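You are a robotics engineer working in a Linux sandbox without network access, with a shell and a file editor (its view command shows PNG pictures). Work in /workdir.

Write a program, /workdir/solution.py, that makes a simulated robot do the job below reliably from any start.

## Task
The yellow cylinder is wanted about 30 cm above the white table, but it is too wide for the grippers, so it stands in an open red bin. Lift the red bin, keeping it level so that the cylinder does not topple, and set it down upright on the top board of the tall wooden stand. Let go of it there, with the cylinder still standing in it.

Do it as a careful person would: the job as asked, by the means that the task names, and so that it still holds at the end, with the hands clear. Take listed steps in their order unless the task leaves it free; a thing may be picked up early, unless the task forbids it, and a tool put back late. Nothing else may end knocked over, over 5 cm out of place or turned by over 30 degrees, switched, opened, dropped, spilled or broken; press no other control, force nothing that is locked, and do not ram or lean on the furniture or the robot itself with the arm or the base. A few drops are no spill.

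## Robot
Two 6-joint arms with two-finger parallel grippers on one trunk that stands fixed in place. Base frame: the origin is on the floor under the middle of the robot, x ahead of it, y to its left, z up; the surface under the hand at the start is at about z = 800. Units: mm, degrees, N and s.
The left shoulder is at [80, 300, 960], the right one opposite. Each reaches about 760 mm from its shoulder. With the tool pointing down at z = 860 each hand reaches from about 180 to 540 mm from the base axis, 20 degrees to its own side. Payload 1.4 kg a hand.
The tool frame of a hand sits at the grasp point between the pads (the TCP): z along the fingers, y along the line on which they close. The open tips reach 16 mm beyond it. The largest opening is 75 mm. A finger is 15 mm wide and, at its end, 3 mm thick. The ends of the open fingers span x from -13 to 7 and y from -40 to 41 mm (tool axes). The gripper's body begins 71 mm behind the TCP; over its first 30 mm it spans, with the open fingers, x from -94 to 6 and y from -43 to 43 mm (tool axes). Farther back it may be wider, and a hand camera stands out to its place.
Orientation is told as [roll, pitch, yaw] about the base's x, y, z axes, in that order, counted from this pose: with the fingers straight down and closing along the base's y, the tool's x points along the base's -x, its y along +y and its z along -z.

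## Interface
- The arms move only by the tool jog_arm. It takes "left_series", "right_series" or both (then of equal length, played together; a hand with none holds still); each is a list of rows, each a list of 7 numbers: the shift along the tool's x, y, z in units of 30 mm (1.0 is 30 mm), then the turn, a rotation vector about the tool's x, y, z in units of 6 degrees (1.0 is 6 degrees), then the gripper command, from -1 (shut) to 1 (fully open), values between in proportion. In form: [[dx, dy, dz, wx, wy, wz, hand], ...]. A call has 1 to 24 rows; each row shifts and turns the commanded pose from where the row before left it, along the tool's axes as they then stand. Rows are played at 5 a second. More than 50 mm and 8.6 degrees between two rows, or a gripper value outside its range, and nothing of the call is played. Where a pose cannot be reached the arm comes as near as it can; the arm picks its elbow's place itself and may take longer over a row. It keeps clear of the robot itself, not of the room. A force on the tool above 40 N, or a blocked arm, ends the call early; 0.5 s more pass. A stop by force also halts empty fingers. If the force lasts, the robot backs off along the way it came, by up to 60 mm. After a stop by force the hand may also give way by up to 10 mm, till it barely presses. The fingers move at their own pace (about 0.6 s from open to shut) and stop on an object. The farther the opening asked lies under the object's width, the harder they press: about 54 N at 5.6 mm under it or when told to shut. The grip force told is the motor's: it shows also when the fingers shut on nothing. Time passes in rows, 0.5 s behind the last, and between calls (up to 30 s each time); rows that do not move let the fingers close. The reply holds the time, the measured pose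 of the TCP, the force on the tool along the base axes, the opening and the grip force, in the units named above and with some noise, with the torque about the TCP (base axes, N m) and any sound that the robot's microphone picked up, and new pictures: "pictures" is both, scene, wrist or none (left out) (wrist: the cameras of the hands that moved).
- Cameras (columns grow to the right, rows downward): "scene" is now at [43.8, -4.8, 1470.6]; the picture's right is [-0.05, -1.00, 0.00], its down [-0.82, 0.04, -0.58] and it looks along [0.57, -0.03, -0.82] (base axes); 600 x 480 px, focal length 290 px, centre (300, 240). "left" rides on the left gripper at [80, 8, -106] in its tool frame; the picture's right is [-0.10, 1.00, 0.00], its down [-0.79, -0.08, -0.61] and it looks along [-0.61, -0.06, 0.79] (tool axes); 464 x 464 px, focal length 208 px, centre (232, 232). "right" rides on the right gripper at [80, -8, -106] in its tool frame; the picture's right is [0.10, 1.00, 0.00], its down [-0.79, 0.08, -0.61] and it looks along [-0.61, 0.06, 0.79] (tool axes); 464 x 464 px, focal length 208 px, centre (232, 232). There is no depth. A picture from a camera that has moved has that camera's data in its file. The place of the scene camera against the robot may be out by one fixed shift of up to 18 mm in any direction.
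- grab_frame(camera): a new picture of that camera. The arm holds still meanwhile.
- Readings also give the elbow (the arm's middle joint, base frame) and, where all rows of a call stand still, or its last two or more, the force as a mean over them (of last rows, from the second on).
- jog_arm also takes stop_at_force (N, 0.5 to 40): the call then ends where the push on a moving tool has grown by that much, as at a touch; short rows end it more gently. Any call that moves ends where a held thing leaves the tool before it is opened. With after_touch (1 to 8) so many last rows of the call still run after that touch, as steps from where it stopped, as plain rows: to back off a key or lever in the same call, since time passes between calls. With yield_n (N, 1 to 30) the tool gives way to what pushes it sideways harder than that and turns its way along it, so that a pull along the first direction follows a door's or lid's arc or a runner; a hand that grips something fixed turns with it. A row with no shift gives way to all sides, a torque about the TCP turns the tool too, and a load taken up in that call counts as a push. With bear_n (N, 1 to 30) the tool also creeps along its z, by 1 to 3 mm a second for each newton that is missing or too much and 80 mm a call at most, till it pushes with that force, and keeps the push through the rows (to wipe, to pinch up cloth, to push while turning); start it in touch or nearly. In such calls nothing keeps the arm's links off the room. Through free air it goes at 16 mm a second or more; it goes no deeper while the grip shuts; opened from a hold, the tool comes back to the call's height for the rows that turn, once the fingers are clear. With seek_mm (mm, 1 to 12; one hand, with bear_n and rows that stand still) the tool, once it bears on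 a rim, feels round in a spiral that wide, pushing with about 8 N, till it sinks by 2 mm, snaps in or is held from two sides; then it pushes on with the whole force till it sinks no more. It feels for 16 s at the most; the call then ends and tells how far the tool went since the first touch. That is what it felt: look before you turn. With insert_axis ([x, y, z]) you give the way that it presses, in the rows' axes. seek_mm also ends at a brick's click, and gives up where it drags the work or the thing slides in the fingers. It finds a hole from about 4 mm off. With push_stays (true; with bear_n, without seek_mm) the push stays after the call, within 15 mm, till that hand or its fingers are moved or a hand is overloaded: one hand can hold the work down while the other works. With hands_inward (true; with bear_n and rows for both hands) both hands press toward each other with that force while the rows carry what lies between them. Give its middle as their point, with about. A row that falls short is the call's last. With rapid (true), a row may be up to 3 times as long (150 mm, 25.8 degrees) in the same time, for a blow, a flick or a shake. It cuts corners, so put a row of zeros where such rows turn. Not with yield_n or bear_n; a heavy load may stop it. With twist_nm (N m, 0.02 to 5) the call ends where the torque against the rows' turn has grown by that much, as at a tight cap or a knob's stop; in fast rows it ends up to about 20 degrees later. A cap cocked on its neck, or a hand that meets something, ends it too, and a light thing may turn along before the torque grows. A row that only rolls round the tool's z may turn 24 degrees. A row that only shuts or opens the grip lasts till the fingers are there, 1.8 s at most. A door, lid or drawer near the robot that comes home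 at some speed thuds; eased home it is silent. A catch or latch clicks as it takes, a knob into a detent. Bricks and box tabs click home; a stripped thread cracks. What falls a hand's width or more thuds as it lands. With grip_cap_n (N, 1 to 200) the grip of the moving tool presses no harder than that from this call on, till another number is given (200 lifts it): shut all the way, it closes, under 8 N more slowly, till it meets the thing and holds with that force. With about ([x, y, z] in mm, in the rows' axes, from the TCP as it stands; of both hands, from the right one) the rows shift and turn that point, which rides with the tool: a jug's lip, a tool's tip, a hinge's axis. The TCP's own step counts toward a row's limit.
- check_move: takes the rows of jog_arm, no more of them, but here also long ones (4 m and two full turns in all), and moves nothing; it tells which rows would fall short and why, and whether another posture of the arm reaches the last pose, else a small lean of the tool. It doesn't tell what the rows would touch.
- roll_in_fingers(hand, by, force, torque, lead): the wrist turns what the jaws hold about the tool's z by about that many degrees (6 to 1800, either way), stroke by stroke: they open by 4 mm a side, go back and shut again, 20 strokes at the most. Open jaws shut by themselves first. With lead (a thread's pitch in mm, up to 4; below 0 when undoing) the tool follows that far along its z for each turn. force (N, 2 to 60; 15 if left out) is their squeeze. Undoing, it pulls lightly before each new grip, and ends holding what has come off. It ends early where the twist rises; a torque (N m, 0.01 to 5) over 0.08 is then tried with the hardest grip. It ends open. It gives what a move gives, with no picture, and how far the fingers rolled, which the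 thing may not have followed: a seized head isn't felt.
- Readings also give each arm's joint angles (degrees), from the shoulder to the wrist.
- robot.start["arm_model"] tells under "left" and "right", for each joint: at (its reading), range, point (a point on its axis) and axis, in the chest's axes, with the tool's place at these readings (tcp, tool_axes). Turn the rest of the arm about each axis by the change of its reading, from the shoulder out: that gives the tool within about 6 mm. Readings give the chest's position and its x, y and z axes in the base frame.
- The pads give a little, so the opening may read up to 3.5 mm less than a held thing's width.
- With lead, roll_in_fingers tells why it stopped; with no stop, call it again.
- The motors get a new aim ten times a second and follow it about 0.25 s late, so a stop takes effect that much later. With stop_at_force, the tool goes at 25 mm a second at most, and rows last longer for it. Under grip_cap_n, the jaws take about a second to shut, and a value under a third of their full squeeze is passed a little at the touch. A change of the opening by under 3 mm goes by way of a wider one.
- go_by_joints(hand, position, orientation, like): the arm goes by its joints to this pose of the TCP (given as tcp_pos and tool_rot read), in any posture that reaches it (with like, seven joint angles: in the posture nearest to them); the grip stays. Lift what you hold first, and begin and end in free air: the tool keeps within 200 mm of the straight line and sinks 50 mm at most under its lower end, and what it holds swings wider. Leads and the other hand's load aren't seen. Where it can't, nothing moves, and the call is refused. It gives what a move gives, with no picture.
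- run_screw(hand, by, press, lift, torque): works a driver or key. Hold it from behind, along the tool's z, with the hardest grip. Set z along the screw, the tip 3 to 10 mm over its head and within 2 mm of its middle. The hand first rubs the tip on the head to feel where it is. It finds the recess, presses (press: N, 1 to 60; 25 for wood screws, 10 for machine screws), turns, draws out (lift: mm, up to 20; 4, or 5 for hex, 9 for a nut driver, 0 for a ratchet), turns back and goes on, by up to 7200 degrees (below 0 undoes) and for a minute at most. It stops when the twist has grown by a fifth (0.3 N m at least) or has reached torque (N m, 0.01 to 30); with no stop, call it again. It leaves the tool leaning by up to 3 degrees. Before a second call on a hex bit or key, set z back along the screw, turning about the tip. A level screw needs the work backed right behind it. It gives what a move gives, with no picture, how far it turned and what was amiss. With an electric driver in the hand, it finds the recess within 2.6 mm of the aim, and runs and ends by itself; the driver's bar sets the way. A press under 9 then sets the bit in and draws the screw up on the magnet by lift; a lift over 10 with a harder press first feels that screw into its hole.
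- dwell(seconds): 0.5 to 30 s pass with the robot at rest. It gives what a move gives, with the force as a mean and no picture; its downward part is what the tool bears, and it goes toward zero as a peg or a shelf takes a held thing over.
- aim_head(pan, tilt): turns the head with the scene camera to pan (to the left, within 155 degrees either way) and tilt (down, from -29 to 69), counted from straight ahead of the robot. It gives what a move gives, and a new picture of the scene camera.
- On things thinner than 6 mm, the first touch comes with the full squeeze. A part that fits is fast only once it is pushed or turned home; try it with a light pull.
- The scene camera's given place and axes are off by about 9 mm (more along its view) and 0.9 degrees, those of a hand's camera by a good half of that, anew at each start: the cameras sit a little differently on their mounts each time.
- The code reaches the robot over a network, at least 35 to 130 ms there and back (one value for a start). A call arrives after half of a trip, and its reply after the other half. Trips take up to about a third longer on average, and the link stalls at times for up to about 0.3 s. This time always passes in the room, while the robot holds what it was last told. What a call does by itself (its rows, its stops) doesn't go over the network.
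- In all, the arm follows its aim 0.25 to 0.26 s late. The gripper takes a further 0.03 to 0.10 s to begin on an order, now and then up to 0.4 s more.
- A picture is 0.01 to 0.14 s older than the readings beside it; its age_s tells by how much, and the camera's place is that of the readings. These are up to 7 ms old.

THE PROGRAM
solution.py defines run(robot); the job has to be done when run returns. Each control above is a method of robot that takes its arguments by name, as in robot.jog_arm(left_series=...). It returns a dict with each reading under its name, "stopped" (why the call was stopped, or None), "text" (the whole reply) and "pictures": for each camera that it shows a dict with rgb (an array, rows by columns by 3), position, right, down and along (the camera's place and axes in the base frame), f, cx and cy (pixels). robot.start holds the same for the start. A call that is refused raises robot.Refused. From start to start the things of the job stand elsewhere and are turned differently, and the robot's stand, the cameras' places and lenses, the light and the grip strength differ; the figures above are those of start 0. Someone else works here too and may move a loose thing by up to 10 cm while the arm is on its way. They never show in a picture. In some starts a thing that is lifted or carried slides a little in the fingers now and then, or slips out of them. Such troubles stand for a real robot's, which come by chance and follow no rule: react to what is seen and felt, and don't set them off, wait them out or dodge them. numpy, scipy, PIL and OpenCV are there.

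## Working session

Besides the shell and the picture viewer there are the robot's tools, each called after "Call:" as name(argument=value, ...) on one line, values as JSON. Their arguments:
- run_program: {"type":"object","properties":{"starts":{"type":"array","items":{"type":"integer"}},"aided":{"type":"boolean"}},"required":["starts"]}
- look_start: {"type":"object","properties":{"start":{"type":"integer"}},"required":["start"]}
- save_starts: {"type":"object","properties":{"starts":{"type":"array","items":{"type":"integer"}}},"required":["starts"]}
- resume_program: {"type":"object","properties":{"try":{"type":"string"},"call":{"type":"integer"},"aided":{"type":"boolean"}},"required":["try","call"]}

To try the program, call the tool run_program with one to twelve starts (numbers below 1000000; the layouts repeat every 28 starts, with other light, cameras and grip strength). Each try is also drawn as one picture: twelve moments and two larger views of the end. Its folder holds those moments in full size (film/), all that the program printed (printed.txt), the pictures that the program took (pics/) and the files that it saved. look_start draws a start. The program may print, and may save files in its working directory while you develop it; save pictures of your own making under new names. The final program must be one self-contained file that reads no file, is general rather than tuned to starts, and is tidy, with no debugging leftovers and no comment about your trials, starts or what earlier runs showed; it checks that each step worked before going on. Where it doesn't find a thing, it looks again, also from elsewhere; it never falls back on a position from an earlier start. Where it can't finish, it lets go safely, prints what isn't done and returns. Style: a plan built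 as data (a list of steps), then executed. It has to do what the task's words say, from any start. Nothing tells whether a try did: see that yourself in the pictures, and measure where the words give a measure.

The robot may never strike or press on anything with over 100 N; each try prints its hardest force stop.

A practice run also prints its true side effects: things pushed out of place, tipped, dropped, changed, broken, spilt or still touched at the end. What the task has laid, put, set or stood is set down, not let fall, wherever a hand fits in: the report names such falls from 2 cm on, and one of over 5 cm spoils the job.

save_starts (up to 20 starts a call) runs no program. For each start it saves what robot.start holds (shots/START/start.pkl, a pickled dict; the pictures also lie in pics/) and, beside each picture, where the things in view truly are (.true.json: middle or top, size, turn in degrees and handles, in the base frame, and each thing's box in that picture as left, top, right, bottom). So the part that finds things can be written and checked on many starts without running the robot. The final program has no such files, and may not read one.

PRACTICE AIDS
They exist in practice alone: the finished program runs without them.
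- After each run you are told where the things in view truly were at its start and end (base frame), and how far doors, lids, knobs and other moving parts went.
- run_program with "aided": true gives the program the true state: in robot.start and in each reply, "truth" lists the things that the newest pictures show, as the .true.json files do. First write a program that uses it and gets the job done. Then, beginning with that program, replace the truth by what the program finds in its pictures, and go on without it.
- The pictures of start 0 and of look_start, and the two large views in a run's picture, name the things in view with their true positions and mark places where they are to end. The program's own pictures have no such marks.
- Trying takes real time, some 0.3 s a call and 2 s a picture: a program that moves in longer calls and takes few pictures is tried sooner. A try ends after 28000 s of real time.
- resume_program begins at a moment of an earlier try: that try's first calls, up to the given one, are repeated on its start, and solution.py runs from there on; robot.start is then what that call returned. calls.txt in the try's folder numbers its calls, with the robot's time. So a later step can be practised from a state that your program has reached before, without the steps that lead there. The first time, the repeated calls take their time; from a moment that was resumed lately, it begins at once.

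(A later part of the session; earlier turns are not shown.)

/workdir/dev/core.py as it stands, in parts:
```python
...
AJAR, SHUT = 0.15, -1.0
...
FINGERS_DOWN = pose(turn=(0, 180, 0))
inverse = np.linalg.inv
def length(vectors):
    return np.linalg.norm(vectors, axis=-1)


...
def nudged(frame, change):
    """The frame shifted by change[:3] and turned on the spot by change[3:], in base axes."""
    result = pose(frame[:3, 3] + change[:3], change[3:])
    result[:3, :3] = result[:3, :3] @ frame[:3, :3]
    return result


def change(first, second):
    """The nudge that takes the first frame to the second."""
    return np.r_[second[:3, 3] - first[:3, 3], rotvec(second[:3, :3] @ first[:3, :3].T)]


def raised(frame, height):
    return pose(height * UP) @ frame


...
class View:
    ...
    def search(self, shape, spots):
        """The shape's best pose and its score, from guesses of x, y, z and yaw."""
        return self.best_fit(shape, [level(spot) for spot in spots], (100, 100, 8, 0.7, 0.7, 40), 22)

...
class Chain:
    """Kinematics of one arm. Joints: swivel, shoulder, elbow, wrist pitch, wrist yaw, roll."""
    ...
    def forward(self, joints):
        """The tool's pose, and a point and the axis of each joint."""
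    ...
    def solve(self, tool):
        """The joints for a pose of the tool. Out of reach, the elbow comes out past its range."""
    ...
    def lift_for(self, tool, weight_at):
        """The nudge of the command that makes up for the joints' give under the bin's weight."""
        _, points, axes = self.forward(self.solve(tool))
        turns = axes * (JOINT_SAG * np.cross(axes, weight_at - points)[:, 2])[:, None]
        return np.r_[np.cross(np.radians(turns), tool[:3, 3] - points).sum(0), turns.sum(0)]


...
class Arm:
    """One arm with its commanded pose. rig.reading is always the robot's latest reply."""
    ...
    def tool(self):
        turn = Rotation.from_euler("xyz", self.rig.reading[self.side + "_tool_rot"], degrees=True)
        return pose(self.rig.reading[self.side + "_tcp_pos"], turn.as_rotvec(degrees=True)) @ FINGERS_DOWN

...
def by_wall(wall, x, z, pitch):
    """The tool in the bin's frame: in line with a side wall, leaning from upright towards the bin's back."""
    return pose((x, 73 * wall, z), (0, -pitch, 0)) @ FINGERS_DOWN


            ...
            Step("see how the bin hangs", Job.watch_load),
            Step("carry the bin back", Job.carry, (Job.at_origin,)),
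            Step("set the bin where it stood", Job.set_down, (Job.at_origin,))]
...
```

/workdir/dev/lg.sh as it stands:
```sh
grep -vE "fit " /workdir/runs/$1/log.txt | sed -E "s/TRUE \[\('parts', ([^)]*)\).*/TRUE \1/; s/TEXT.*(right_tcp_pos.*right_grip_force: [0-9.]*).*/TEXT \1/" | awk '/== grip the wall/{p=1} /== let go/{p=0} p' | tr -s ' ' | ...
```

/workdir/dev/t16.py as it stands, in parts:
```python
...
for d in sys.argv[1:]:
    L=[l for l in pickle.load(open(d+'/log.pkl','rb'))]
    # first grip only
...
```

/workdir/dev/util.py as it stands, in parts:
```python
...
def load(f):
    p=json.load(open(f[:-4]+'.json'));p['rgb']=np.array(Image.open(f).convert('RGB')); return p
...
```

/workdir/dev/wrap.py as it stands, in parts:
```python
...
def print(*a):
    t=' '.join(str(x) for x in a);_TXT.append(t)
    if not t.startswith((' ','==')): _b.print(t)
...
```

```bash
cd /workdir/dev; cat util.py; cat > t20.py <<'E'
from util import *
import glob
for d in sorted(glob.glob('../runs/0*')):
    try: L=pickle.load(open(d+'/log.pkl','rb'))
    except Exception as e: continue
    out=[]
    for i,l in enumerate(L):
        if l['step'].startswith(('see','carry the bin back','count')): break
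        if l['load']>0 and l['truth']:
            c=np.array(l['truth'][0][1]);B=l['bin'].copy();B[:3,3]=c-B[:3,:3]@[0,0,62.5]
            g=change(l['tool'],l['aim']);t=change(B@l['hold'],l['aim'])
            out.append('%2.0f/%2.0f'%(length(g[:3]),length(t[:3])))
    txt=open(d+'/log.txt').read() if os.path.exists(d+'/log.txt') else open(d+'/printed.txt').read()
    print(d[8:].ljust(12),*out[:14],'BLOCKED' if 'blocked' in txt else '')
E
python - <<'E'
import os;exec(open('t20.py').read())
E
ls ../runs/009_start11 ../runs/013_start11; for i in 009 010 011 012 013; do echo $i; head -c 1500 ../runs/${i}_start11/printed.txt; done
```

```text
import sys,json,glob,pickle,time; sys.path.insert(0,'/workdir/dev')
from core import *
import core
from PIL import Image
np.set_printoptions(precision=1,suppress=True,linewidth=220)
def show(T): return np.r_[T[:3,3],Rotation.from_matrix(T[:3,:3]).as_euler('xyz',degrees=True)]
def load(f):
    p=json.load(open(f[:-4]+'.json'));p['rgb']=np.array(Image.open(f).convert('RGB')); return p
def overlay(view,shape,T,z=1,gamma=.7):
    im=cv2.resize((255*(np.clip(view.rgb,0,255)/255)**gamma).astype(np.uint8),None,fx=z,fy=z,interpolation=cv2.INTER_CUBIC)
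    P,uv,n=view.outline(shape,T)
    for u in uv: cv2.circle(im,tuple(int(x) for x in (u+.5)*z),1,(0,0,255),-1)
    if len(uv):
        e,ok=view.edges(shape,uv,n,4)
        for u in e[ok]: cv2.circle(im,tuple(int(x) for x in (u+.5)*z),1,(0,255,0),-1)
    return im[::-1,::-1] if im.shape[0]==im.shape[1] else im
def save(ims,n,f='/workdir/pics/a.png'):
    ims=list(ims)+[ims[0]*0]*(-len(ims)%n)
    Image.fromarray(np.vstack([np.hstack(ims[i:i+n]) for i in range(0,len(ims),n)])).save(f)
../runs/009_start11:
calls.txt
film
film.png
printed.txt
solution.py

../runs/013_start11:
calls.txt
film
film.png
printed.txt
solution.py
009
[10.8 14.6 62.8 11.7 -6.5 -1.6]
7 z 927.8 err [ -5.1  -5.6 -37.3  -5.4   3.3   0.7] 38.1 6.3 dq [ 0.   2.1  1.1  2.8  0.6 -0.4] [-0.5, -0.1, -5.1] None
5 z 930.5 err [ -8.   -9.  -53.5  -9.3   5.4   1.3] 54.8 10.8 dq [ 0.   2.4  1.6  5.8  1.2 -1.1] [-4.6, -7.9, -4.7] None
4 z 928.1 err [-11.2 -10.7 -68.4 -12.4   7.    2.2] 70.2 14.4 dq [ 0.1  2.7  2.4  7.5  1.9 -1.8] [0.1, 0.5, -1.4] stopped in row 4 (right hand): the arm was blocked; the commanded pose is now the measured one
010
{'stopped': None, 'text': 'every row is in reach', 'every row is in reach': '', 'pictures': {}}
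5 moved 1.6 err [-0.5  2.7 10.8  0.3 -0.3  0.5] 11.1 0.6 dq [ 0.1 -0.9 -0.6  0.7  0.3 -0.4] [-0.4, 1.5, 3.5] 
3 moved 0.3 err [-0.7  2.9 15.6  0.4 -0.4  0.5] 15.9 0.8 dq [ 0.2 -1.4 -0.6  1.1  0.2 -0.4] [-2.2, 0.2, 4.7] 
3 moved 0.4 err [-0.4  3.1 20.5  0.6 -0.7  0.5] 20.7 1.0 dq [ 0.2 -1.9 -0.7  1.2  0.2 -0.7] [-0.8, -0.1, 5.7] 
3 moved 1.1 err [ 0.3  3.7 24.9  0.7 -1.   0.6] 25.2 1.3 dq [ 0.2 -2.2 -0.8  1.   0.2 -1.1] [-2.4, -1.9, 7.1] 
3 moved 0.9 err [ 0.8  3.7 29.2  0.8 -1.4  0.4] 29.4 1.6 dq [ 0.2 -2.5 -0.9  0.8 -0.1 -1.4] [-1.6, -1.6, 6.8] 
3 moved 0.9 err [ 1.4  3.8 33.5  0.9 -1.8  0.2] 33.7 2.0 dq [ 0.2 -2.8 -1.   0.5 -0.3 -1.8] [-2.2, -2.0, 8.8] 
3 moved 0.9 err [ 2.1  4.  38.   1.1 -2.2  0.1] 38.3 2.5 dq [ 0.2 -3.1 -1.   0.1 -0.6 -2.3] [-2.3, -3.1, 9.3] 
3 moved 1.0 err [ 2.9  4.2 42.5  1.5 -2.8 -0.3] 42.8 3.2 dq [ 0.2 -3.3 -1.1 -0.4 -1.  -2.5] [-2.7, -1.7, 10.0] 
3 moved 0.9 err [ 3.7  4.1 47.2  1.9 -3.2 -0.6] 47.5 3.8 dq [ 0.2 -3.6 -1.1 -0.8 -1.3 -2.7] [-2.4, -1.7, 10.2] 
3 moved 0.8 err [ 4.5  4.1 52.   2.2 -3.6 -0.8] 52.4 4.3 dq [ 0.2 -4.  -1.2 -1.1 -1.6 -2.9] [-4.7, -5.3, 9.8] 
3 moved 1.4 err [ 5.6  4.8 56.4  2.9 -4.2 -1.3] 56.9 5.3 dq [ 0.3 -4.  -1.5 -1.6 -2.1 -2.9] [-5.8, -6.2, 10.7] 
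3 moved 1.2 err [ 6.6  5.2 60.9  3.4 -4.7 -1.5] 61.5 6.0 dq [ 0.2 -4.3 -1.5 -2.2 -2.3 -3.2] [-3.8, -4.9, 11.7] 
3 moved 1.8 err [ 8.2  6.  65.5  4.  -5.1 -1.7] 66.3 6.7 dq [ 0.2 -4.4011
short calls
7 moved 2.1 err [ -5.1  -5.6 -37.3  -5.4   3.3   0.7] 38.1 6.3 dq [ 0.   2.1  1.1  2.8  0.6 -0.4] [-0.5, -0.1, -5.1] 
3 moved 1.4 err [ -6.8  -5.9 -43.2  -6.8   3.8   1.2] 44.1 7.8 dq [ 0.1  2.3  1.5  3.1  0.9 -1. ] [-0.1, -0.6, -2.5] 
3 moved 1.3 err [ -6.9  -8.2 -49.3  -7.9   4.4   1.2] 50.4 9.1 dq [ 0.   2.4  1.9  3.7  1.  -1.2] [-1.3, -2.2, -2.9] 
3 moved 2.3 err [ -8.2  -8.8 -53.4  -9.5   5.1   1.4] 54.7 10.8 dq [ 0.1  2.5  1.7  5.1  1.1 -1.6] [-1.2, -2.8, -4.5] 
3 moved 1.3 err [ -8.8 -10.2 -58.5 -10.7   5.7   1.6] 60.0 12.2 dq [ 0.   2.5  2.1  5.7  1.4 -2.1] [-0.3, -2.3, -4.0] 
3 moved 3.9 err [-11.2 -10.8 -68.2 -12.5   6.9   2.2] 70.0 14.5 dq [ 0.1  2.8  2.5  7.2  1.9 -2.2] [0.7, 0.8, -0.4] stopped in row 3 (right hand): the arm was blocked; 
012
7 moved 3.4 err [ 2.1  6.8  9.5  4.8 -1.9 -0.7] 11.9 5.2 dq [ 0.2 -0.1  0.1 -3.3 -0.4  2.1] [-0.7, -0.2, -0.9] 
3 moved 1.1 err [ 2.8  8.  13.4  5.6 -2.3 -0.7] 15.8 6.1 dq [ 0.2 -0.4  0.3 -4.  -0.4  2.2] [-1.0, -1.8, -0.4] 
3 moved 1.3 err [ 3.7  8.8 17.4  6.3 -2.7 -0.7] 19.8 6.9 dq [ 0.1 -0.7  0.3 -4.6 -0.3  2.2] [-1.6, -2.3, -1.1] 
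3 moved 2.5 err [ 5.   9.9 22.5  6.7 -2.9 -0.8] 25.1 7.4 dq [ 0.1 -1.  -0.2 -4.1 -0.3  2.3] [-4.4, -6.7, 1.1] 
3 moved 0.8 err [ 5.5 11.1 25.8  7.7 -3.5 -0.8] 28.7 8.5 dq [ 0.1 -1.3  0.2 -5.2 -0.3  2.4] [-1.8, -2.8, 1.2] 
3 moved 2.0 err [ 5.8 13.  30.3  8.4 -3.9 -0.8] 33.4 9.3 dq [ 0.2 -1.6  0.1 -5.8 -0.4  2.4] [0.7, 1.5, 1.8] 
3 moved 1.4 err [ 7.4 13.8 33.9  9.2 -4.2 -1.2] 37.4 10.1 dq [ 0.1 -1.7 -0.4 -5.4 -0.5  3. ] [-3.3, -6.3, 1.8] 
3 moved 1.2 err [ 8.2 15.3 37.5 10.1 -4.7 -1.2] 41.3 11.2 dq [ 0.1 -2.  -0.1 -6.4 -0.5  3. ] [-2.5, -2.3, 2.4] 
3 moved 1.0 err [ 8.8 16.5 41.3 10.9 -5.1 -1.3] 45.3 12.1 dq [ 0.1 -2.3 -0.  -7.  -0.5  3.2] [-2.3, -3.5, 1.6] 
3 moved 2.0 err [10.  18.3 45.5 11.6 -5.5 -1.4] 50.1 12.9 dq [ 0.1 -2.4 -0.6 -6.9 -0.5  3.4] [-2.7, -4.6, 2.1] 
3 moved 1.0 err [10.6 19.9 48.8 12.4 -6.  -1.6] 53.8 13.8 dq [ 0.1 -2.6 -0.5 -7.6 -0.8  3.5] [-3.5, -5.3, 2.3] 
3 moved 2.0 err [12.  22.2 52.1 13.  -6.4 -1.8] 57.9 14.6 dq [ 0.1 -2.5 -1.3 -7.5 -0.9  3.8] [-4.8, -8.5, 3.7] 
3 moved 1.5 err [13.2 23.4 56.2 13.9 -7.  -1.8] 62.3 15.6 dq [ 0.1 -2.9 -1.  -8.6 -0.9  3.7] [-2.8, -4.3, 3.8] 
3 moved 1.4 err [14.4 24.7 60.1 14.6 -7.4 -2. ] 6013
19 0.25 moved [ 2.8  3.7 36.9 -0.8  0.2  0.3] err [ -6.   -5.1 -57.9  -9.8   5.3   1.5] 58.5 11.3 dq [ 0.1  3.3  1.1  5.3  1.2 -1.8] [3.6, 6.5, -5.1] 
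12 0.25 moved [ 1.3  0.7 37.9 -0.6  0.4 -0. ] err [ -4.7  -4.4 -60.  -10.4   5.8   1.5] 60.4 12.0 dq [-0.   3.2  1.2  6.   1.3 -1.7] [4.6, 7.6, -3.8] 
12 0.2 moved [ 2.5  2.4 48.6  0.9 -0.4 -0.2] err [ -2.8  -2.7 -54.6 -10.1   5.7   1.4] 54.7 11.6 dq [-0.1  2.8  0.6  6.9  1.3 -1.5] [4.3, 7.2, -1.9] 
12 0.15 moved [ 2.   2.2 43.6  0.4 -0.4  0. ] err [ -1.3  -1.2 -54.1 -10.3   5.6   1.5] 54.1 11.8 dq [-0.1  2.4  1.3  6.5  1.4 -1.8] [0.8, 0.2, -4.2] 
12 0.1 moved [ 1.1  1.8 36.4  1.2 -0.7  0. ] err [ -0.8  -0.2 -60.9  -9.7   5.2   1.6] 60.9 11.1 dq [-0.2 -0.3  8.1  1.6  1.6 -1.9] [-1.3, -3.9, -3.9] 
11 0.05 moved [-0.7 -0.8  6.4  0.6 -0.4 -0.1] err [ -2.   -1.7 -97.6  -9.7   5.2   1.6] 97.6 11.1 dq [-0.1 -0.6 14.9 -4.9  1.5 -1.9] [2.1, 1.9, -2.7] 
8 0 moved [ -3.7  -2.3 -51.2  -9.6   5.8   1.6] err [  -6.2   -4.7 -191.9  -19.9   11.2    3.4] 192.1 23.1 dq [-0.1 -0.8 27.9 -7.1  3.1 -3.4] [-3.4, -5.2, -5.5] stopped in row 3 (right hand): the arm was blocked; Traceback (most recent call last):
  File "<stdin>", line 1, in <module>
  File "<string>", line 9, in <module>
KeyError: 'load'
```

```bash
cd /workdir/dev; sed -i "s/if l\['load'\]>0 and l\['truth'\]/if l.get('load',0)>0 and l.get('truth')/; 1a import os" t20.py; python t20.py; for i in 010 011 012 013; do echo; echo $i; tail -n 12 ../runs/${i}_start11/printed.txt | cut -c1-200; done; tail -30 ../runs/011_start11/solution.py; tail -30 ../runs/013_start11/solution.py
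```

```text
006_start0   
006_start4   
007_start1   57/52 58/54 57/51 53/47 53/46 56/48 
007_start2   42/53 39/48 40/47 39/43 35/37 33/38 
007_start3   45/45 51/52 54/53 48/47 52/51 52/50 48/47 
007_start4   62/66 63/67 66/70 66/72 65/70 55/60 67/71 66/69 
007_start5   35/49 36/52 38/49 33/41 37/46 46/51 
007_start8   59/68 52/59 46/52 56/62 58/64 52/58 52/57 
008_start10  65/67 65/66 66/68 68/73 61/65 56/60 61/64 
008_start11  BLOCKED
008_start12  58/58 59/59 56/55 48/46 48/50 48/51 
008_start13  42/64 47/71 47/70 46/70 46/70 49/71 48/71 
008_start14  49/49 47/47 49/46 47/44 42/38 42/39 36/35 41/40 
008_start15  63/56 65/57 64/52 54/43 51/40 52/42 
008_start16  50/56 54/57 53/54 51/57 56/58 53/51 49/49 47/49 
008_start17  65/65 64/65 64/63 63/62 59/55 60/56 60/55 
008_start18  61/70 55/63 58/64 59/65 57/63 48/55 52/59 
008_start6   57/72 49/63 57/69 53/67 52/67 50/64 
008_start7   61/77 58/75 55/72 56/72 59/76 50/67 58/75 
008_start9   65/58 62/54 56/51 65/56 59/49 54/42 51/41 65/49 
014_start0   
014_start11  
014_start12  
014_start14  
014_start17  
014_start19  
014_start20  
014_start21  
014_start22  
014_start23  
014_start26  
014_start9   
017_start0   46/51 49/54 48/53 41/45 45/48 41/45 13/17 30/35 42/48 45/49 
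017_start11  61/86 60/84 53/77 53/77 BLOCKED
017_start12  18/54 30/69 35/74 32/71 23/62 33/69 37/72 43/76 43/75 
017_start14  42/45 42/44 41/43 41/40 39/38 38/36 40/37 
017_start22  36/53 36/52 37/58 36/58 40/65 45/76 49/79 51/80 51/81 
017_start23  43/42 37/37 51/46 48/41 49/41 47/40 50/44 
017_start26  40/48 40/47 36/42 35/42 38/40 37/37 40/37 
017_start9   44/44 55/54 54/54 56/55 61/56 59/51 54/47 53/45 55/46 
018_start24  58/63 52/56 57/62 58/62 49/53 55/59 48/52 58/62 57/61 
018_start25  56/73 56/72 50/67 59/74 63/79 51/68 56/73 50/66 58/76 BLOCKED

010
3 moved 0.4 err [-0.4  3.1 20.5  0.6 -0.7  0.5] 20.7 1.0 dq [ 0.2 -1.9 -0.7  1.2  0.2 -0.7] [-0.8, -0.1, 5.7] 
3 moved 1.1 err [ 0.3  3.7 24.9  0.7 -1.   0.6] 25.2 1.3 dq [ 0.2 -2.2 -0.8  1.   0.2 -1.1] [-2.4, -1.9, 7.1] 
3 moved 0.9 err [ 0.8  3.7 29.2  0.8 -1.4  0.4] 29.4 1.6 dq [ 0.2 -2.5 -0.9  0.8 -0.1 -1.4] [-1.6, -1.6, 6.8] 
3 moved 0.9 err [ 1.4  3.8 33.5  0.9 -1.8  0.2] 33.7 2.0 dq [ 0.2 -2.8 -1.   0.5 -0.3 -1.8] [-2.2, -2.0, 8.8] 
3 moved 0.9 err [ 2.1  4.  38.   1.1 -2.2  0.1] 38.3 2.5 dq [ 0.2 -3.1 -1.   0.1 -0.6 -2.3] [-2.3, -3.1, 9.3] 
3 moved 1.0 err [ 2.9  4.2 42.5  1.5 -2.8 -0.3] 42.8 3.2 dq [ 0.2 -3.3 -1.1 -0.4 -1.  -2.5] [-2.7, -1.7, 10.0] 
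3 moved 0.9 err [ 3.7  4.1 47.2  1.9 -3.2 -0.6] 47.5 3.8 dq [ 0.2 -3.6 -1.1 -0.8 -1.3 -2.7] [-2.4, -1.7, 10.2] 
3 moved 0.8 err [ 4.5  4.1 52.   2.2 -3.6 -0.8] 52.4 4.3 dq [ 0.2 -4.  -1.2 -1.1 -1.6 -2.9] [-4.7, -5.3, 9.8] 
3 moved 1.4 err [ 5.6  4.8 56.4  2.9 -4.2 -1.3] 56.9 5.3 dq [ 0.3 -4.  -1.5 -1.6 -2.1 -2.9] [-5.8, -6.2, 10.7] 
3 moved 1.2 err [ 6.6  5.2 60.9  3.4 -4.7 -1.5] 61.5 6.0 dq [ 0.2 -4.3 -1.5 -2.2 -2.3 -3.2] [-3.8, -4.9, 11.7] 
3 moved 1.8 err [ 8.2  6.  65.5  4.  -5.1 -1.7] 66.3 6.7 dq [ 0.2 -4.4 -1.8 -2.6 -2.4 -3.2] [-2.8, -3.7, 11.8] 
3 moved 1.2 err [ 9.2  6.5 70.2  4.7 -5.7 -1.9] 71.1 7.6 dq [ 0.1 -4.7 -1.7 -3.3 -2.6 -3.3] [-3.3, -5.5, 12.4] 

011
short calls
7 moved 2.1 err [ -5.1  -5.6 -37.3  -5.4   3.3   0.7] 38.1 6.3 dq [ 0.   2.1  1.1  2.8  0.6 -0.4] [-0.5, -0.1, -5.1] 
3 moved 1.4 err [ -6.8  -5.9 -43.2  -6.8   3.8   1.2] 44.1 7.8 dq [ 0.1  2.3  1.5  3.1  0.9 -1. ] [-0.1, -0.6, -2.5] 
3 moved 1.3 err [ -6.9  -8.2 -49.3  -7.9   4.4   1.2] 50.4 9.1 dq [ 0.   2.4  1.9  3.7  1.  -1.2] [-1.3, -2.2, -2.9] 
3 moved 2.3 err [ -8.2  -8.8 -53.4  -9.5   5.1   1.4] 54.7 10.8 dq [ 0.1  2.5  1.7  5.1  1.1 -1.6] [-1.2, -2.8, -4.5] 
3 moved 1.3 err [ -8.8 -10.2 -58.5 -10.7   5.7   1.6] 60.0 12.2 dq [ 0.   2.5  2.1  5.7  1.4 -2.1] [-0.3, -2.3, -4.0] 
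3 moved 3.9 err [-11.2 -10.8 -68.2 -12.5   6.9   2.2] 70.0 14.5 dq [ 0.1  2.8  2.5  7.2  1.9 -2.2] [0.7, 0.8, -0.4] stopped in row 3 (right hand): the arm was blocked; 

012
3 moved 0.8 err [ 5.5 11.1 25.8  7.7 -3.5 -0.8] 28.7 8.5 dq [ 0.1 -1.3  0.2 -5.2 -0.3  2.4] [-1.8, -2.8, 1.2] 
3 moved 2.0 err [ 5.8 13.  30.3  8.4 -3.9 -0.8] 33.4 9.3 dq [ 0.2 -1.6  0.1 -5.8 -0.4  2.4] [0.7, 1.5, 1.8] 
3 moved 1.4 err [ 7.4 13.8 33.9  9.2 -4.2 -1.2] 37.4 10.1 dq [ 0.1 -1.7 -0.4 -5.4 -0.5  3. ] [-3.3, -6.3, 1.8] 
3 moved 1.2 err [ 8.2 15.3 37.5 10.1 -4.7 -1.2] 41.3 11.2 dq [ 0.1 -2.  -0.1 -6.4 -0.5  3. ] [-2.5, -2.3, 2.4] 
3 moved 1.0 err [ 8.8 16.5 41.3 10.9 -5.1 -1.3] 45.3 12.1 dq [ 0.1 -2.3 -0.  -7.  -0.5  3.2] [-2.3, -3.5, 1.6] 
3 moved 2.0 err [10.  18.3 45.5 11.6 -5.5 -1.4] 50.1 12.9 dq [ 0.1 -2.4 -0.6 -6.9 -0.5  3.4] [-2.7, -4.6, 2.1] 
3 moved 1.0 err [10.6 19.9 48.8 12.4 -6.  -1.6] 53.8 13.8 dq [ 0.1 -2.6 -0.5 -7.6 -0.8  3.5] [-3.5, -5.3, 2.3] 
3 moved 2.0 err [12.  22.2 52.1 13.  -6.4 -1.8] 57.9 14.6 dq [ 0.1 -2.5 -1.3 -7.5 -0.9  3.8] [-4.8, -8.5, 3.7] 
3 moved 1.5 err [13.2 23.4 56.2 13.9 -7.  -1.8] 62.3 15.6 dq [ 0.1 -2.9 -1.  -8.6 -0.9  3.7] [-2.8, -4.3, 3.8] 
3 moved 1.4 err [14.4 24.7 60.1 14.6 -7.4 -2. ] 66.5 16.5 dq [ 0.1 -3.1 -1.2 -8.7 -1.   4. ] [-1.9, -1.1, 4.5] 
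3 moved 1.0 err [15.2 26.2 62.8 15.3 -7.8 -2.2] 69.7 17.3 dq [ 0.1 -3.2 -1.4 -9.1 -1.2  4.2] [-4.2, -4.9, 5.1] 
3 moved 1.5 err [15.  28.2 65.6 16.1 -8.6 -2.4] 72.9 18.4 dq [  0.3  -3.5  -0.8 -10.5  -1.6   4.1] [-4.1, -5.0, 4.3] 

013
19 0.25 moved [ 2.8  3.7 36.9 -0.8  0.2  0.3] err [ -6.   -5.1 -57.9  -9.8   5.3   1.5] 58.5 11.3 dq [ 0.1  3.3  1.1  5.3  1.2 -1.8] [3.6, 6.5, -5.1] 
12 0.25 moved [ 1.3  0.7 37.9 -0.6  0.4 -0. ] err [ -4.7  -4.4 -60.  -10.4   5.8   1.5] 60.4 12.0 dq [-0.   3.2  1.2  6.   1.3 -1.7] [4.6, 7.6, -3.8] 
12 0.2 moved [ 2.5  2.4 48.6  0.9 -0.4 -0.2] err [ -2.8  -2.7 -54.6 -10.1   5.7   1.4] 54.7 11.6 dq [-0.1  2.8  0.6  6.9  1.3 -1.5] [4.3, 7.2, -1.9] 
12 0.15 moved [ 2.   2.2 43.6  0.4 -0.4  0. ] err [ -1.3  -1.2 -54.1 -10.3   5.6   1.5] 54.1 11.8 dq [-0.1  2.4  1.3  6.5  1.4 -1.8] [0.8, 0.2, -4.2] 
12 0.1 moved [ 1.1  1.8 36.4  1.2 -0.7  0. ] err [ -0.8  -0.2 -60.9  -9.7   5.2   1.6] 60.9 11.1 dq [-0.2 -0.3  8.1  1.6  1.6 -1.9] [-1.3, -3.9, -3.9] 
11 0.05 moved [-0.7 -0.8  6.4  0.6 -0.4 -0.1] err [ -2.   -1.7 -97.6  -9.7   5.2   1.6] 97.6 11.1 dq [-0.1 -0.6 14.9 -4.9  1.5 -1.9] [2.1, 1.9, -2.7] 
8 0 moved [ -3.7  -2.3 -51.2  -9.6   5.8   1.6] err [  -6.2   -4.7 -191.9  -19.9   11.2    3.4] 192.1 23.1 dq [-0.1 -0.8 27.9 -7.1  3.1 -3.4] [-3.4, -5.2, -5.5] stopped in row 3 (right hand): the arm 
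np.set_printoptions(precision=1,suppress=True,linewidth=220)
def setup(robot,p,e):
    class R: pass
    rig=R();rig.robot=robot;rig.reading=robot.start
    arm=Arm.__new__(Arm);arm.rig=rig;arm.side='right';arm.chain=Chain(np.array([60.,-300,960]));arm.fingers=SHUT
    T=np.eye(4);T[:3,3]=p;T[:3,:3]=Rotation.from_euler('yxz',[e[1],e[0],e[2]],degrees=True).as_matrix();arm.aim=T@FINGERS_DOWN
    def go(P,extra=0,pace=8):
        b=arm.tool
        rows=arm.rows([P],pace)+[[0,0,0,0,0,0,arm.fingers]]*extra;r=rig.reading=robot.jog_arm(right_series=rows);arm.aim=P
        e=change(P,arm.tool)
        print(len(rows),'moved %.1f'%length(change(b,arm.tool)[:3]),'err',e,'%.1f %.1f'%(length(e[:3]),length(e[3:])),'dq',arm.chain.solve(arm.tool)-arm.chain.solve(P),r['right_contact_force'],(r['stopped'] or '')[:52])
        if r['stopped']: arm.aim=arm.tool
        return r['stopped']
    return arm,go
def run(robot):
    arm,go=setup(robot,[485.2,148.8,933.7],[8,-79,-1.2])
    A=arm.aim
    hold=by_wall(-1,-64,100,77);b=A@inverse(hold)
    L=arm.chain.lift_for(A,b[:3,3])
    print('short calls')
    for s in list(np.arange(.5,1.01,.1)):
        if go(nudged(A,s*L),pace=8 if s==.5 else 50): return
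    for h in range(5,36,5):
        if go(raised(nudged(A,L),h),pace=50): return
    print('still')
    for n in (1,2,4,8):
        if go(arm.aim,extra=n): return
    print('slow')
    for n in (8,4,2,1):
        if go(raised(arm.aim,12),pace=n): return
np.set_printoptions(precision=1,suppress=True,linewidth=220)
def setup(robot,p,e):
    class R: pass
    rig=R();rig.robot=robot;rig.reading=robot.start
    arm=Arm.__new__(Arm);arm.rig=rig;arm.side='right';arm.chain=Chain(np.array([60.,-300,960]));arm.fingers=SHUT
    T=np.eye(4);T[:3,3]=p;T[:3,:3]=Rotation.from_euler('yxz',[e[1],e[0],e[2]],degrees=True).as_matrix();arm.aim=T@FINGERS_DOWN
    def go(P,extra=0,pace=8):
        b=arm.tool
        rows=arm.rows([P],pace)+[[0,0,0,0,0,0,arm.fingers]]*extra;r=rig.reading=robot.jog_arm(right_series=rows);arm.aim=P
        e=change(P,arm.tool)
        print(len(rows),'moved %.1f'%length(change(b,arm.tool)[:3]),'err',e,'%.1f %.1f'%(length(e[:3]),length(e[3:])),'dq',arm.chain.solve(arm.tool)-arm.chain.solve(P),r['right_contact_force'],(r['stopped'] or '')[:52])
        if r['stopped']: arm.aim=arm.tool
        return r['stopped']
    return arm,go
def run(robot):
    arm,go=setup(robot,[485.2,148.8,933.7],[8,-79,-1.2])
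    A=arm.aim
    hold=by_wall(-1,-64,100,77);b=A@inverse(hold)
    L=arm.chain.lift_for(A,b[:3,3])
    def go2(P,back,pace):
        b=arm.tool
        rows=arm.rows([P],pace);arm.aim=P
        if back:
            P=nudged(P,-back*L);rows+=arm.rows([P],50);arm.aim=P
        r=arm.rig.reading=robot.jog_arm(right_series=rows)
        e=change(P,arm.tool)
        print(len(rows),back,'moved',change(b,arm.tool),'err',e,'%.1f %.1f'%(length(e[:3]),length(e[3:])),'dq',arm.chain.solve(arm.tool)-arm.chain.solve(P),r['right_contact_force'],(r['stopped'] or '')[:52])
        return r['stopped']
    for h,back in ((40,.25),(80,.25),(120,.2),(160,.15),(200,.1),(240,.05),(280,0),(310,0)):
        if go2(raised(nudged(A,L),h),back,8): return
```

```bash
cd /workdir; cat > dev/exp.py <<'E'

np.set_printoptions(precision=1,suppress=True,linewidth=220)
def setup(robot,p,e):
    class R: pass
    rig=R();rig.robot=robot;rig.reading=robot.start
    arm=Arm.__new__(Arm);arm.rig=rig;arm.side='right';arm.chain=Chain(np.array([60.,-300,960]));arm.fingers=SHUT
    T=np.eye(4);T[:3,3]=p;T[:3,:3]=Rotation.from_euler('yxz',[e[1],e[0],e[2]],degrees=True).as_matrix();arm.aim=T@FINGERS_DOWN
    def go(P,extra=0,pace=8,tag='',**k):
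        b=arm.tool;Ps=P if isinstance(P,list) else [P];P=Ps[-1];t0=rig.reading['time_s']
        rows=[];last=arm.aim
        for i,Q in enumerate(Ps): rows+=arm.rows([last,Q],pace if i==0 else 30);last=Q
        rows+=[[0,0,0,0,0,0,arm.fingers]]*extra;r=rig.reading=robot.jog_arm(right_series=rows,**k);arm.aim=P
        e=change(P,arm.tool)
        print(tag,len(rows),'dt %.1f'%(r['time_s']-t0),'moved',change(b,arm.tool)[[2,4]],'%.1f %.1f'%(length(e[:3]),length(e[3:])),'dq',arm.chain.solve(arm.tool)-arm.chain.solve(P),r['right_contact_force'],(r['stopped'] or '')[:52])
        return r['stopped']
    return arm,go
E
cat dev/core.py dev/exp.py > solution.py; cat >> solution.py <<'E'
def run(robot):
    arm,go=setup(robot,[536.2,-362.8,1295.3],[3.5,-89.5,-6])
    A=arm.aim
    hold=by_wall(-1,-69,98,75.7);b=arm.tool@inverse(hold)
    L=arm.chain.lift_for(arm.tool,b[:3,3]);print(L)
    for s in np.arange(0,.41,.04):
        if go(nudged(A,s*L),pace=50): return
    A=arm.aim
    for h in range(4,25,4):
        if go(raised(A,h),pace=50): return
E
```

```text
(no output)
```

Call:
resume_program(try="018_start25", call=45)

```text
start 25: the program ran to its end; ended at 70 s after 1 calls; force stops 0; side effects: parts bin red is still touched; picture: runs/019_start25/film.png
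truly, at the start (base frame, mm): parts bin middle [550.0, 2.0, 862.0], turned -90.0 degrees; top of the tall wooden stand top [620.0, -298.0, 1100.0], turned -90.0 degrees; green octagonal prism middle [600.0, 272.0, 870.0], turned -90.0 degrees; tall wooden stand middle [620.0, -298.0, 950.0], turned -90.0 degrees; yellow cylinder middle [550.0, 2.0, 900.0], turned -90.0 degrees; upper clamp knob middle [439.0, -645.0, 1109.0], turned to 0.0 degrees (shut 0.0, open 180.0)
truly, at the end (base frame, mm): parts bin middle [609.0, -301.0, 1166.0], turned -95.0 degrees; yellow cylinder middle [611.0, -300.0, 1204.0], turned -94.0 degrees; tall wooden stand middle [620.0, -298.0, 950.0], turned -90.0 degrees; camera swivel middle [380.0, -681.0, 1404.0], turned to -0.0 degrees (shut -75.0, open 30.0); depth camera middle [399.0, -670.0, 1475.0], turned to 20.0 degrees (shut 0.0, open 35.0)
truly, parts that move: upper clamp knob turns from 0 (shut) to 180 (open) degrees: 0 at the start, 0 to 0 on the way, 0 at the end; camera swivel turns from -75 (shut) to 30 (open) degrees: -0 at the start, -0 to -0 on the way, -0 at the end; depth camera turns from 0 (shut) to 35 (open) degrees: 20 at the start, 20 to 20 on the way, 20 at the end
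[  0.6   2.5  64.7  -0.1 -12.    0.1]
 3 dt 1.7 moved [-16.1   3.5] 74.6 14.2 dq [-0.1  2.3  2.2  9.5 -0.8 -3.2] [-2.0, 1.1, -1.9] stopped in row 3 (right hand): the arm was blocked;
```

```bash
cd /workdir; cat dev/core.py dev/exp.py > solution.py; cat >> solution.py <<'E'
def run(robot):
    arm,go=setup(robot,[501.6,-126.,1195.8],[13.5,-87.7,-2.6])
    A=arm.aim;c=arm.chain
    print('dq0',c.solve(arm.tool)-c.solve(A))
    hold=by_wall(-1,-69,98,75.7);b=arm.tool@inverse(hold)
    L=c.lift_for(arm.tool,b[:3,3]);print(L)
    rng=np.random.default_rng(1)
    Z=[0,0,0,0,0,0,-1]
    for k in range(26):
        back=np.array([0,rng.uniform(0,2),rng.uniform(0,2),rng.uniform(0,3),rng.uniform(0,1.5),-rng.uniform(0,1.5)])
        P=nudged(A,.13*L);Q=c.forward(c.solve(P)+back)[0]
        rows=arm.rows([arm.aim,nudged(P,-.7*L),P],16)+arm.rows([P,Q],30)
        r=arm.rig.reading=robot.jog_arm(right_series=rows);arm.aim=Q
        if r['stopped']:
            print('stop in move',len(rows),r['stopped'][:20]);arm.aim=nudged(Q,-.95*L);continue
        T=arm.tool;e=change(Q,T);F=r['right_contact_force']
        r=arm.rig.reading=robot.jog_arm(right_series=[Z]*8)
        print('%.1f %.1f'%(length(e[:3]),length(e[3:])),c.solve(T)-c.solve(Q),F,(r['stopped'] or '')[:17])
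        if r['stopped']: arm.aim=T
E
```

```text
(no output)
```

Call:
resume_program(try="018_start25", call=33)

```text
start 25: the program ran to its end; ended at 180 s after 51 calls; force stops 0; side effects: parts bin red is still touched; picture: runs/020_start25/film.png
truly, at the start (base frame, mm): parts bin middle [550.0, 2.0, 862.0], turned -90.0 degrees; top of the tall wooden stand top [620.0, -298.0, 1100.0], turned -90.0 degrees; green octagonal prism middle [600.0, 272.0, 870.0], turned -90.0 degrees; tall wooden stand middle [620.0, -298.0, 950.0], turned -90.0 degrees; yellow cylinder middle [550.0, 2.0, 900.0], turned -90.0 degrees; upper clamp knob middle [439.0, -645.0, 1109.0], turned to 0.0 degrees (shut 0.0, open 180.0)
truly, at the end (base frame, mm): parts bin middle [568.0, -54.0, 1074.0], turned -91.0 degrees; top of the tall wooden stand top [620.0, -298.0, 1100.0], turned -90.0 degrees; yellow cylinder middle [573.0, -54.0, 1111.0], turned -91.0 degrees; tall wooden stand middle [620.0, -298.0, 950.0], turned -90.0 degrees
truly, parts that move: upper clamp knob turns from 0 (shut) to 180 (open) degrees: 0 at the start, 0 to 0 on the way, 0 at the end
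dq0 [ 0.1  2.4  2.2  7.1  0.1 -1.8]
[  7.9   5.1  62.4   8.2 -10.7  -0.8]
47.9 11.0 [ 0.2  1.4  1.2  7.2 -0.2 -2. ] [1.8, 2.0, 0.3] 
48.9 11.1 [ 0.1  1.5  1.3  7.   0.3 -2.1] [1.0, 0.6, -3.5] 
47.5 11.0 [-0.   0.9  1.6  7.2  0.2 -2.2] [-1.6, -0.6, -6.5] 
56.2 12.1 [ 0.1  1.5  2.2  7.1  0.4 -2. ] [-0.4, -0.8, -5.2] 
48.6 10.9 [-0.   1.   1.7  7.3  0.4 -1.7] [-0.9, -0.8, -1.7] 
48.1 10.8 [-0.   0.9  1.6  7.5  0.3 -1.4] [-2.4, -0.8, -5.4] 
56.2 11.8 [ 0.1  1.3  2.5  6.9  0.3 -1.8] [-1.1, -0.2, -4.0] 
51.4 11.4 [ 0.2  0.9  2.1  7.1  0.1 -2. ] [-1.6, -1.4, -5.5] 
45.5 10.4 [ 0.1  1.1  1.2  7.2  0.4 -1.4] [1.6, 1.7, -1.4] 
45.7 10.2 [ 0.1  1.2  1.5  6.4  0.4 -1.8] [1.2, -0.5, -2.3] 
47.2 10.9 [ 0.2  1.1  1.5  7.1  0.  -2.1] [-1.3, -0.7, -2.6] 
49.1 10.9 [ 0.2  2.2  0.9  6.8  0.1 -1.7] [6.8, 2.9, -0.9] 
58.2 12.0 [ 0.   1.8  2.2  7.1  0.3 -1.6] [-0.7, -0.5, -6.0] 
55.9 11.6 [ 0.2  1.8  2.   7.   0.1 -1.5] [-3.3, -1.7, -8.9] 
53.3 11.3 [ 0.   1.9  1.6  6.9  0.1 -1.5] [-2.3, -1.6, -8.3] 
52.8 11.2 [ 0.1  2.2  1.4  6.8 -0.1 -1.6] [4.7, 2.8, -0.8] 
51.6 11.2 [ 0.2  0.9  2.1  7.3  0.1 -1.5] [-3.8, -2.6, -7.1] 
52.1 11.7 [ 0.2  2.   1.   7.6  0.1 -1.8] [1.9, 1.5, -3.1] 
52.2 11.4 [ 0.2  0.9  2.3  7.   0.1 -1.9] [0.3, 1.4, -3.5] 
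55.4 11.8 [ 0.1  1.5  2.1  7.2  0.2 -1.7] [-1.5, -0.3, -7.1] 
46.1 10.4 [ 0.2  1.   1.6  6.6  0.1 -1.8] [-1.4, -0.2, -3.5] 
52.9 11.9 [-0.   1.6  1.4  7.7  0.4 -2. ] [-3.0, -2.0, -7.0] 
stop in move 11 stopped in row 11 (r
58.0 11.8 [ 0.2  2.6  1.9  5.9 -0.1 -2.2] [1.3, 1.3, -5.1] 
44.1 9.7 [ 0.3  1.8  1.2  5.6 -0.3 -1.9] [-3.0, -1.8, -5.0] 
57.6 11.9 [ 0.3  2.2  2.1  6.3 -0.4 -2. ] [-2.5, -2.6, -7.8]
```

```bash
cd /workdir/dev; cat > t21.py <<'E'
from util import *
import os,re
np.set_printoptions(precision=2,suppress=True,linewidth=220)
def P(v):
    T=np.eye(4);T[:3,3]=v[:3];T[:3,:3]=Rotation.from_euler('yxz',[v[4],v[3],v[5]],degrees=True).as_matrix();return T@FINGERS_DOWN
for d in sorted(glob.glob('../runs/0*')):
    if d[8:11] not in('007','008','017','018'): continue
    f=d+'/log.txt' if os.path.exists(d+'/log.txt') else d+'/printed.txt'
    st=int(d.split('start')[1]);S=pickle.load(open('../shots/%d/start.pkl'%st,'rb'))
    step='';rows=[];prev=None
    for line in open(f):
        if line.startswith('=='): step=line
        if 'blocked' in line: break
        m=re.search(r'mv .*?(left|right) aim \[(.*?)\] err \[(.*?)\]',line)
        if not m: continue
        sw,sh=S['arm_model'][m[1]]['point'][:2];c=Chain(np.r_[sw[:2],sh[2]]+S['chest position'])
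        A=P(np.array(m[2].split(),float));T=nudged(A,np.array(m[3].split(),float));qa,qt=c.solve(A),c.solve(T)
        if prev is not None and ('astride' in step or 'let go' in step or 'carry the bin over' in step): rows.append(('carry' in step,qt-prev,qa-qt))
        prev=qt
    out=d[8:].ljust(12)
    for j in range(6):
        p=[r[2][j] for r in rows if not r[0] and r[1][j]>.7];n=[r[2][j] for r in rows if not r[0] and r[1][j]<-.7]
        out+=' | %5.2f %5.2f'%(np.median(p) if p else np.nan,np.median(n) if n else np.nan)
    out+='  L'
    for j in (1,2,3):
        p=[r[2][j] for r in rows if r[0] and r[1][j]>.7];n=[r[2][j] for r in rows if r[0] and r[1][j]<-.7]
        out+=' | %5.2f %5.2f'%(np.median(p) if p else np.nan,np.median(n) if n else np.nan)
    print(out)
E
python t21.py
```

```text
007_start1   |  0.11 -0.21 |  0.64 -0.34 |  0.24 -0.36 |  0.73 -0.51 |  0.65 -0.26 |  0.63 -0.27  L |   nan -2.00 | -1.63 -2.20 | -5.97 -8.12
007_start2   |  1.13 -0.14 |  0.69  0.06 | -0.09 -0.02 |  0.24  0.35 |  0.26 -1.26 |  0.19  0.14  L |   nan -1.72 | -1.41 -1.75 | -5.43   nan
007_start3   |   nan -0.25 |  0.66 -0.27 |  0.18 -0.61 | -0.01 -0.46 |  0.17 -0.27 |  0.26 -0.38  L | -1.12 -1.75 |   nan -2.17 | -6.75   nan
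007_start4   |  0.39 -0.39 |  0.63 -0.68 |  0.29 -0.47 |  0.97 -0.56 |  0.51   nan |  0.27 -0.39  L | -1.61 -2.71 | -1.41 -2.12 | -6.82 -8.02
007_start5   |   nan -0.20 |  0.42 -0.27 |  0.34 -0.46 |  0.76 -0.48 |  0.42 -0.35 |  0.40 -0.29  L | -0.92 -1.77 | -1.34 -1.83 | -3.77 -6.85
007_start8   |  0.34 -0.31 |  0.52 -0.37 |  0.03   nan | -0.10 -0.41 |  0.55 -0.52 | -0.05 -0.33  L |   nan -2.58 | -0.89 -2.20 | -6.11 -6.66
008_start10  |  0.20 -0.19 |  0.50 -0.37 |  0.35 -0.62 |  0.66 -0.06 |  0.41 -0.57 |  0.34 -0.26  L | -1.35 -2.68 | -1.54 -2.31 | -7.05 -7.91
008_start11  |  0.22 -0.29 |  0.75 -0.74 | -0.04 -0.51 |  0.68 -0.43 |  0.22 -0.47 |  0.61 -0.10  L |   nan   nan |   nan   nan |   nan   nan
008_start12  |  0.32 -0.28 |  0.81 -0.60 |  0.12 -0.51 |  0.72 -0.29 |  0.41 -0.54 |  0.27 -0.32  L |   nan -1.83 | -2.09 -2.74 | -5.79 -7.62
008_start13  |  0.88 -0.27 |  0.44 -0.07 |  0.34 -0.33 |  0.26 -0.20 |  0.33 -1.14 |  0.91 -0.34  L | -1.14 -1.52 | -0.66 -2.08 | -6.77 -8.11
008_start14  |  0.13 -0.23 |  0.23 -0.34 |  0.50 -0.15 |  0.07 -0.18 |  0.41 -0.49 |  0.18 -0.39  L |   nan -2.31 | -0.64 -1.25 | -6.22 -7.64
008_start15  |   nan -0.24 |  0.63 -0.68 | -0.11 -0.55 |  0.77 -0.77 |  0.58   nan |   nan -0.43  L | -1.25 -2.53 |   nan -2.43 | -6.78   nan
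008_start16  |  0.47 -0.33 |  1.83 -0.15 | -0.21 -0.13 |  0.23  0.08 |  0.56 -0.74 |  0.29 -0.24  L |   nan -1.85 | -2.19 -2.46 | -5.97 -6.67
008_start17  | -0.06 -0.26 |  0.62 -0.76 | -0.20 -0.44 |  0.62 -0.38 |  0.30  0.09 |  0.06 -0.15  L |   nan -2.75 | -1.31 -1.96 | -6.56 -8.09
008_start18  |  0.34 -0.27 |  0.54 -0.19 |  0.12 -0.30 |  0.15 -0.58 |  0.46 -0.53 |   nan -0.36  L | -0.76 -2.30 | -2.19 -2.21 | -5.97 -7.55
008_start6   |  0.08 -0.16 |  0.71 -0.59 |  0.41 -0.43 |  0.45 -0.40 |  0.33 -0.12 | -0.00 -0.20  L | -2.39 -2.01 | -1.54 -1.97 | -6.00 -7.36
008_start7   |  0.39 -0.15 |  0.77 -0.85 |  0.03 -0.55 | -0.42  0.03 |  0.48 -0.45 | -0.08 -0.07  L |   nan -2.58 | -1.80 -1.86 | -6.25 -7.47
008_start9   |  0.20 -0.23 |  0.80 -0.37 |  0.12 -0.26 |  0.51 -0.15 |  0.48 -0.31 |  0.33  0.04  L |   nan -2.43 | -0.82 -2.05 | -6.68 -8.92
017_start0   |  0.24 -0.14 |  0.72 -0.71 |  0.08 -0.35 |  0.34 -0.40 |  0.20   nan |  0.46 -0.09  L | -1.48 -1.62 | -0.69 -1.71 | -5.93 -6.40
017_start11  |  0.27 -0.31 |  1.21 -0.59 |  0.23 -0.93 |  0.17 -0.34 |  0.28 -0.28 |  0.24 -0.20  L |   nan   nan |   nan   nan |   nan   nan
017_start12  |  0.18 -0.13 |  0.61 -0.01 |  0.19 -0.62 |  0.41 -0.55 |  0.47 -0.21 |  0.25 -0.14  L |   nan -1.09 | -2.29 -1.57 | -2.85 -5.59
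017_start14  |  0.14 -0.11 |  0.38  0.01 |  0.08 -0.31 |  0.30 -0.14 |  0.52 -0.21 |   nan -0.48  L |   nan -1.24 | -1.89 -2.10 | -5.37 -6.07
017_start22  |  0.52 -0.18 |  0.47 -0.15 |  0.57 -0.73 |  0.32 -0.43 |  0.27 -1.11 |  0.40 -0.37  L |   nan -2.08 | -1.23 -1.48 | -3.95 -6.45
017_start23  |   nan -0.14 |  0.33 -0.39 | -0.12 -0.75 |  0.78  0.05 |  0.29   nan |   nan -0.31  L | -1.01 -1.65 | -2.05 -2.01 | -6.17 -6.92
017_start26  |  0.33 -0.24 |  0.63 -0.43 | -0.04   nan | -0.02 -0.17 |  0.46 -0.59 |   nan -0.35  L |   nan -1.55 | -1.63 -1.30 | -4.92 -5.78
017_start9   |  0.05 -0.28 |  0.84 -0.26 |  0.02 -0.60 |  0.78  0.12 |  0.47 -0.36 |  0.35  0.10  L |   nan -2.41 | -1.70 -1.76 | -6.69 -7.15
018_start24  |  0.09 -0.18 |  0.76 -0.43 |  0.25 -0.53 |  0.46 -0.50 |  0.17 -0.09 |  0.32 -0.27  L | -1.38 -2.29 | -1.52 -1.90 | -6.71 -7.04
018_start25  |  0.16 -0.14 |  0.61   nan |   nan -0.61 |   nan -0.57 |  0.12 -0.24 |   nan -0.12  L | -1.12 -2.47 | -1.52 -2.12 | -6.72 -6.94
```

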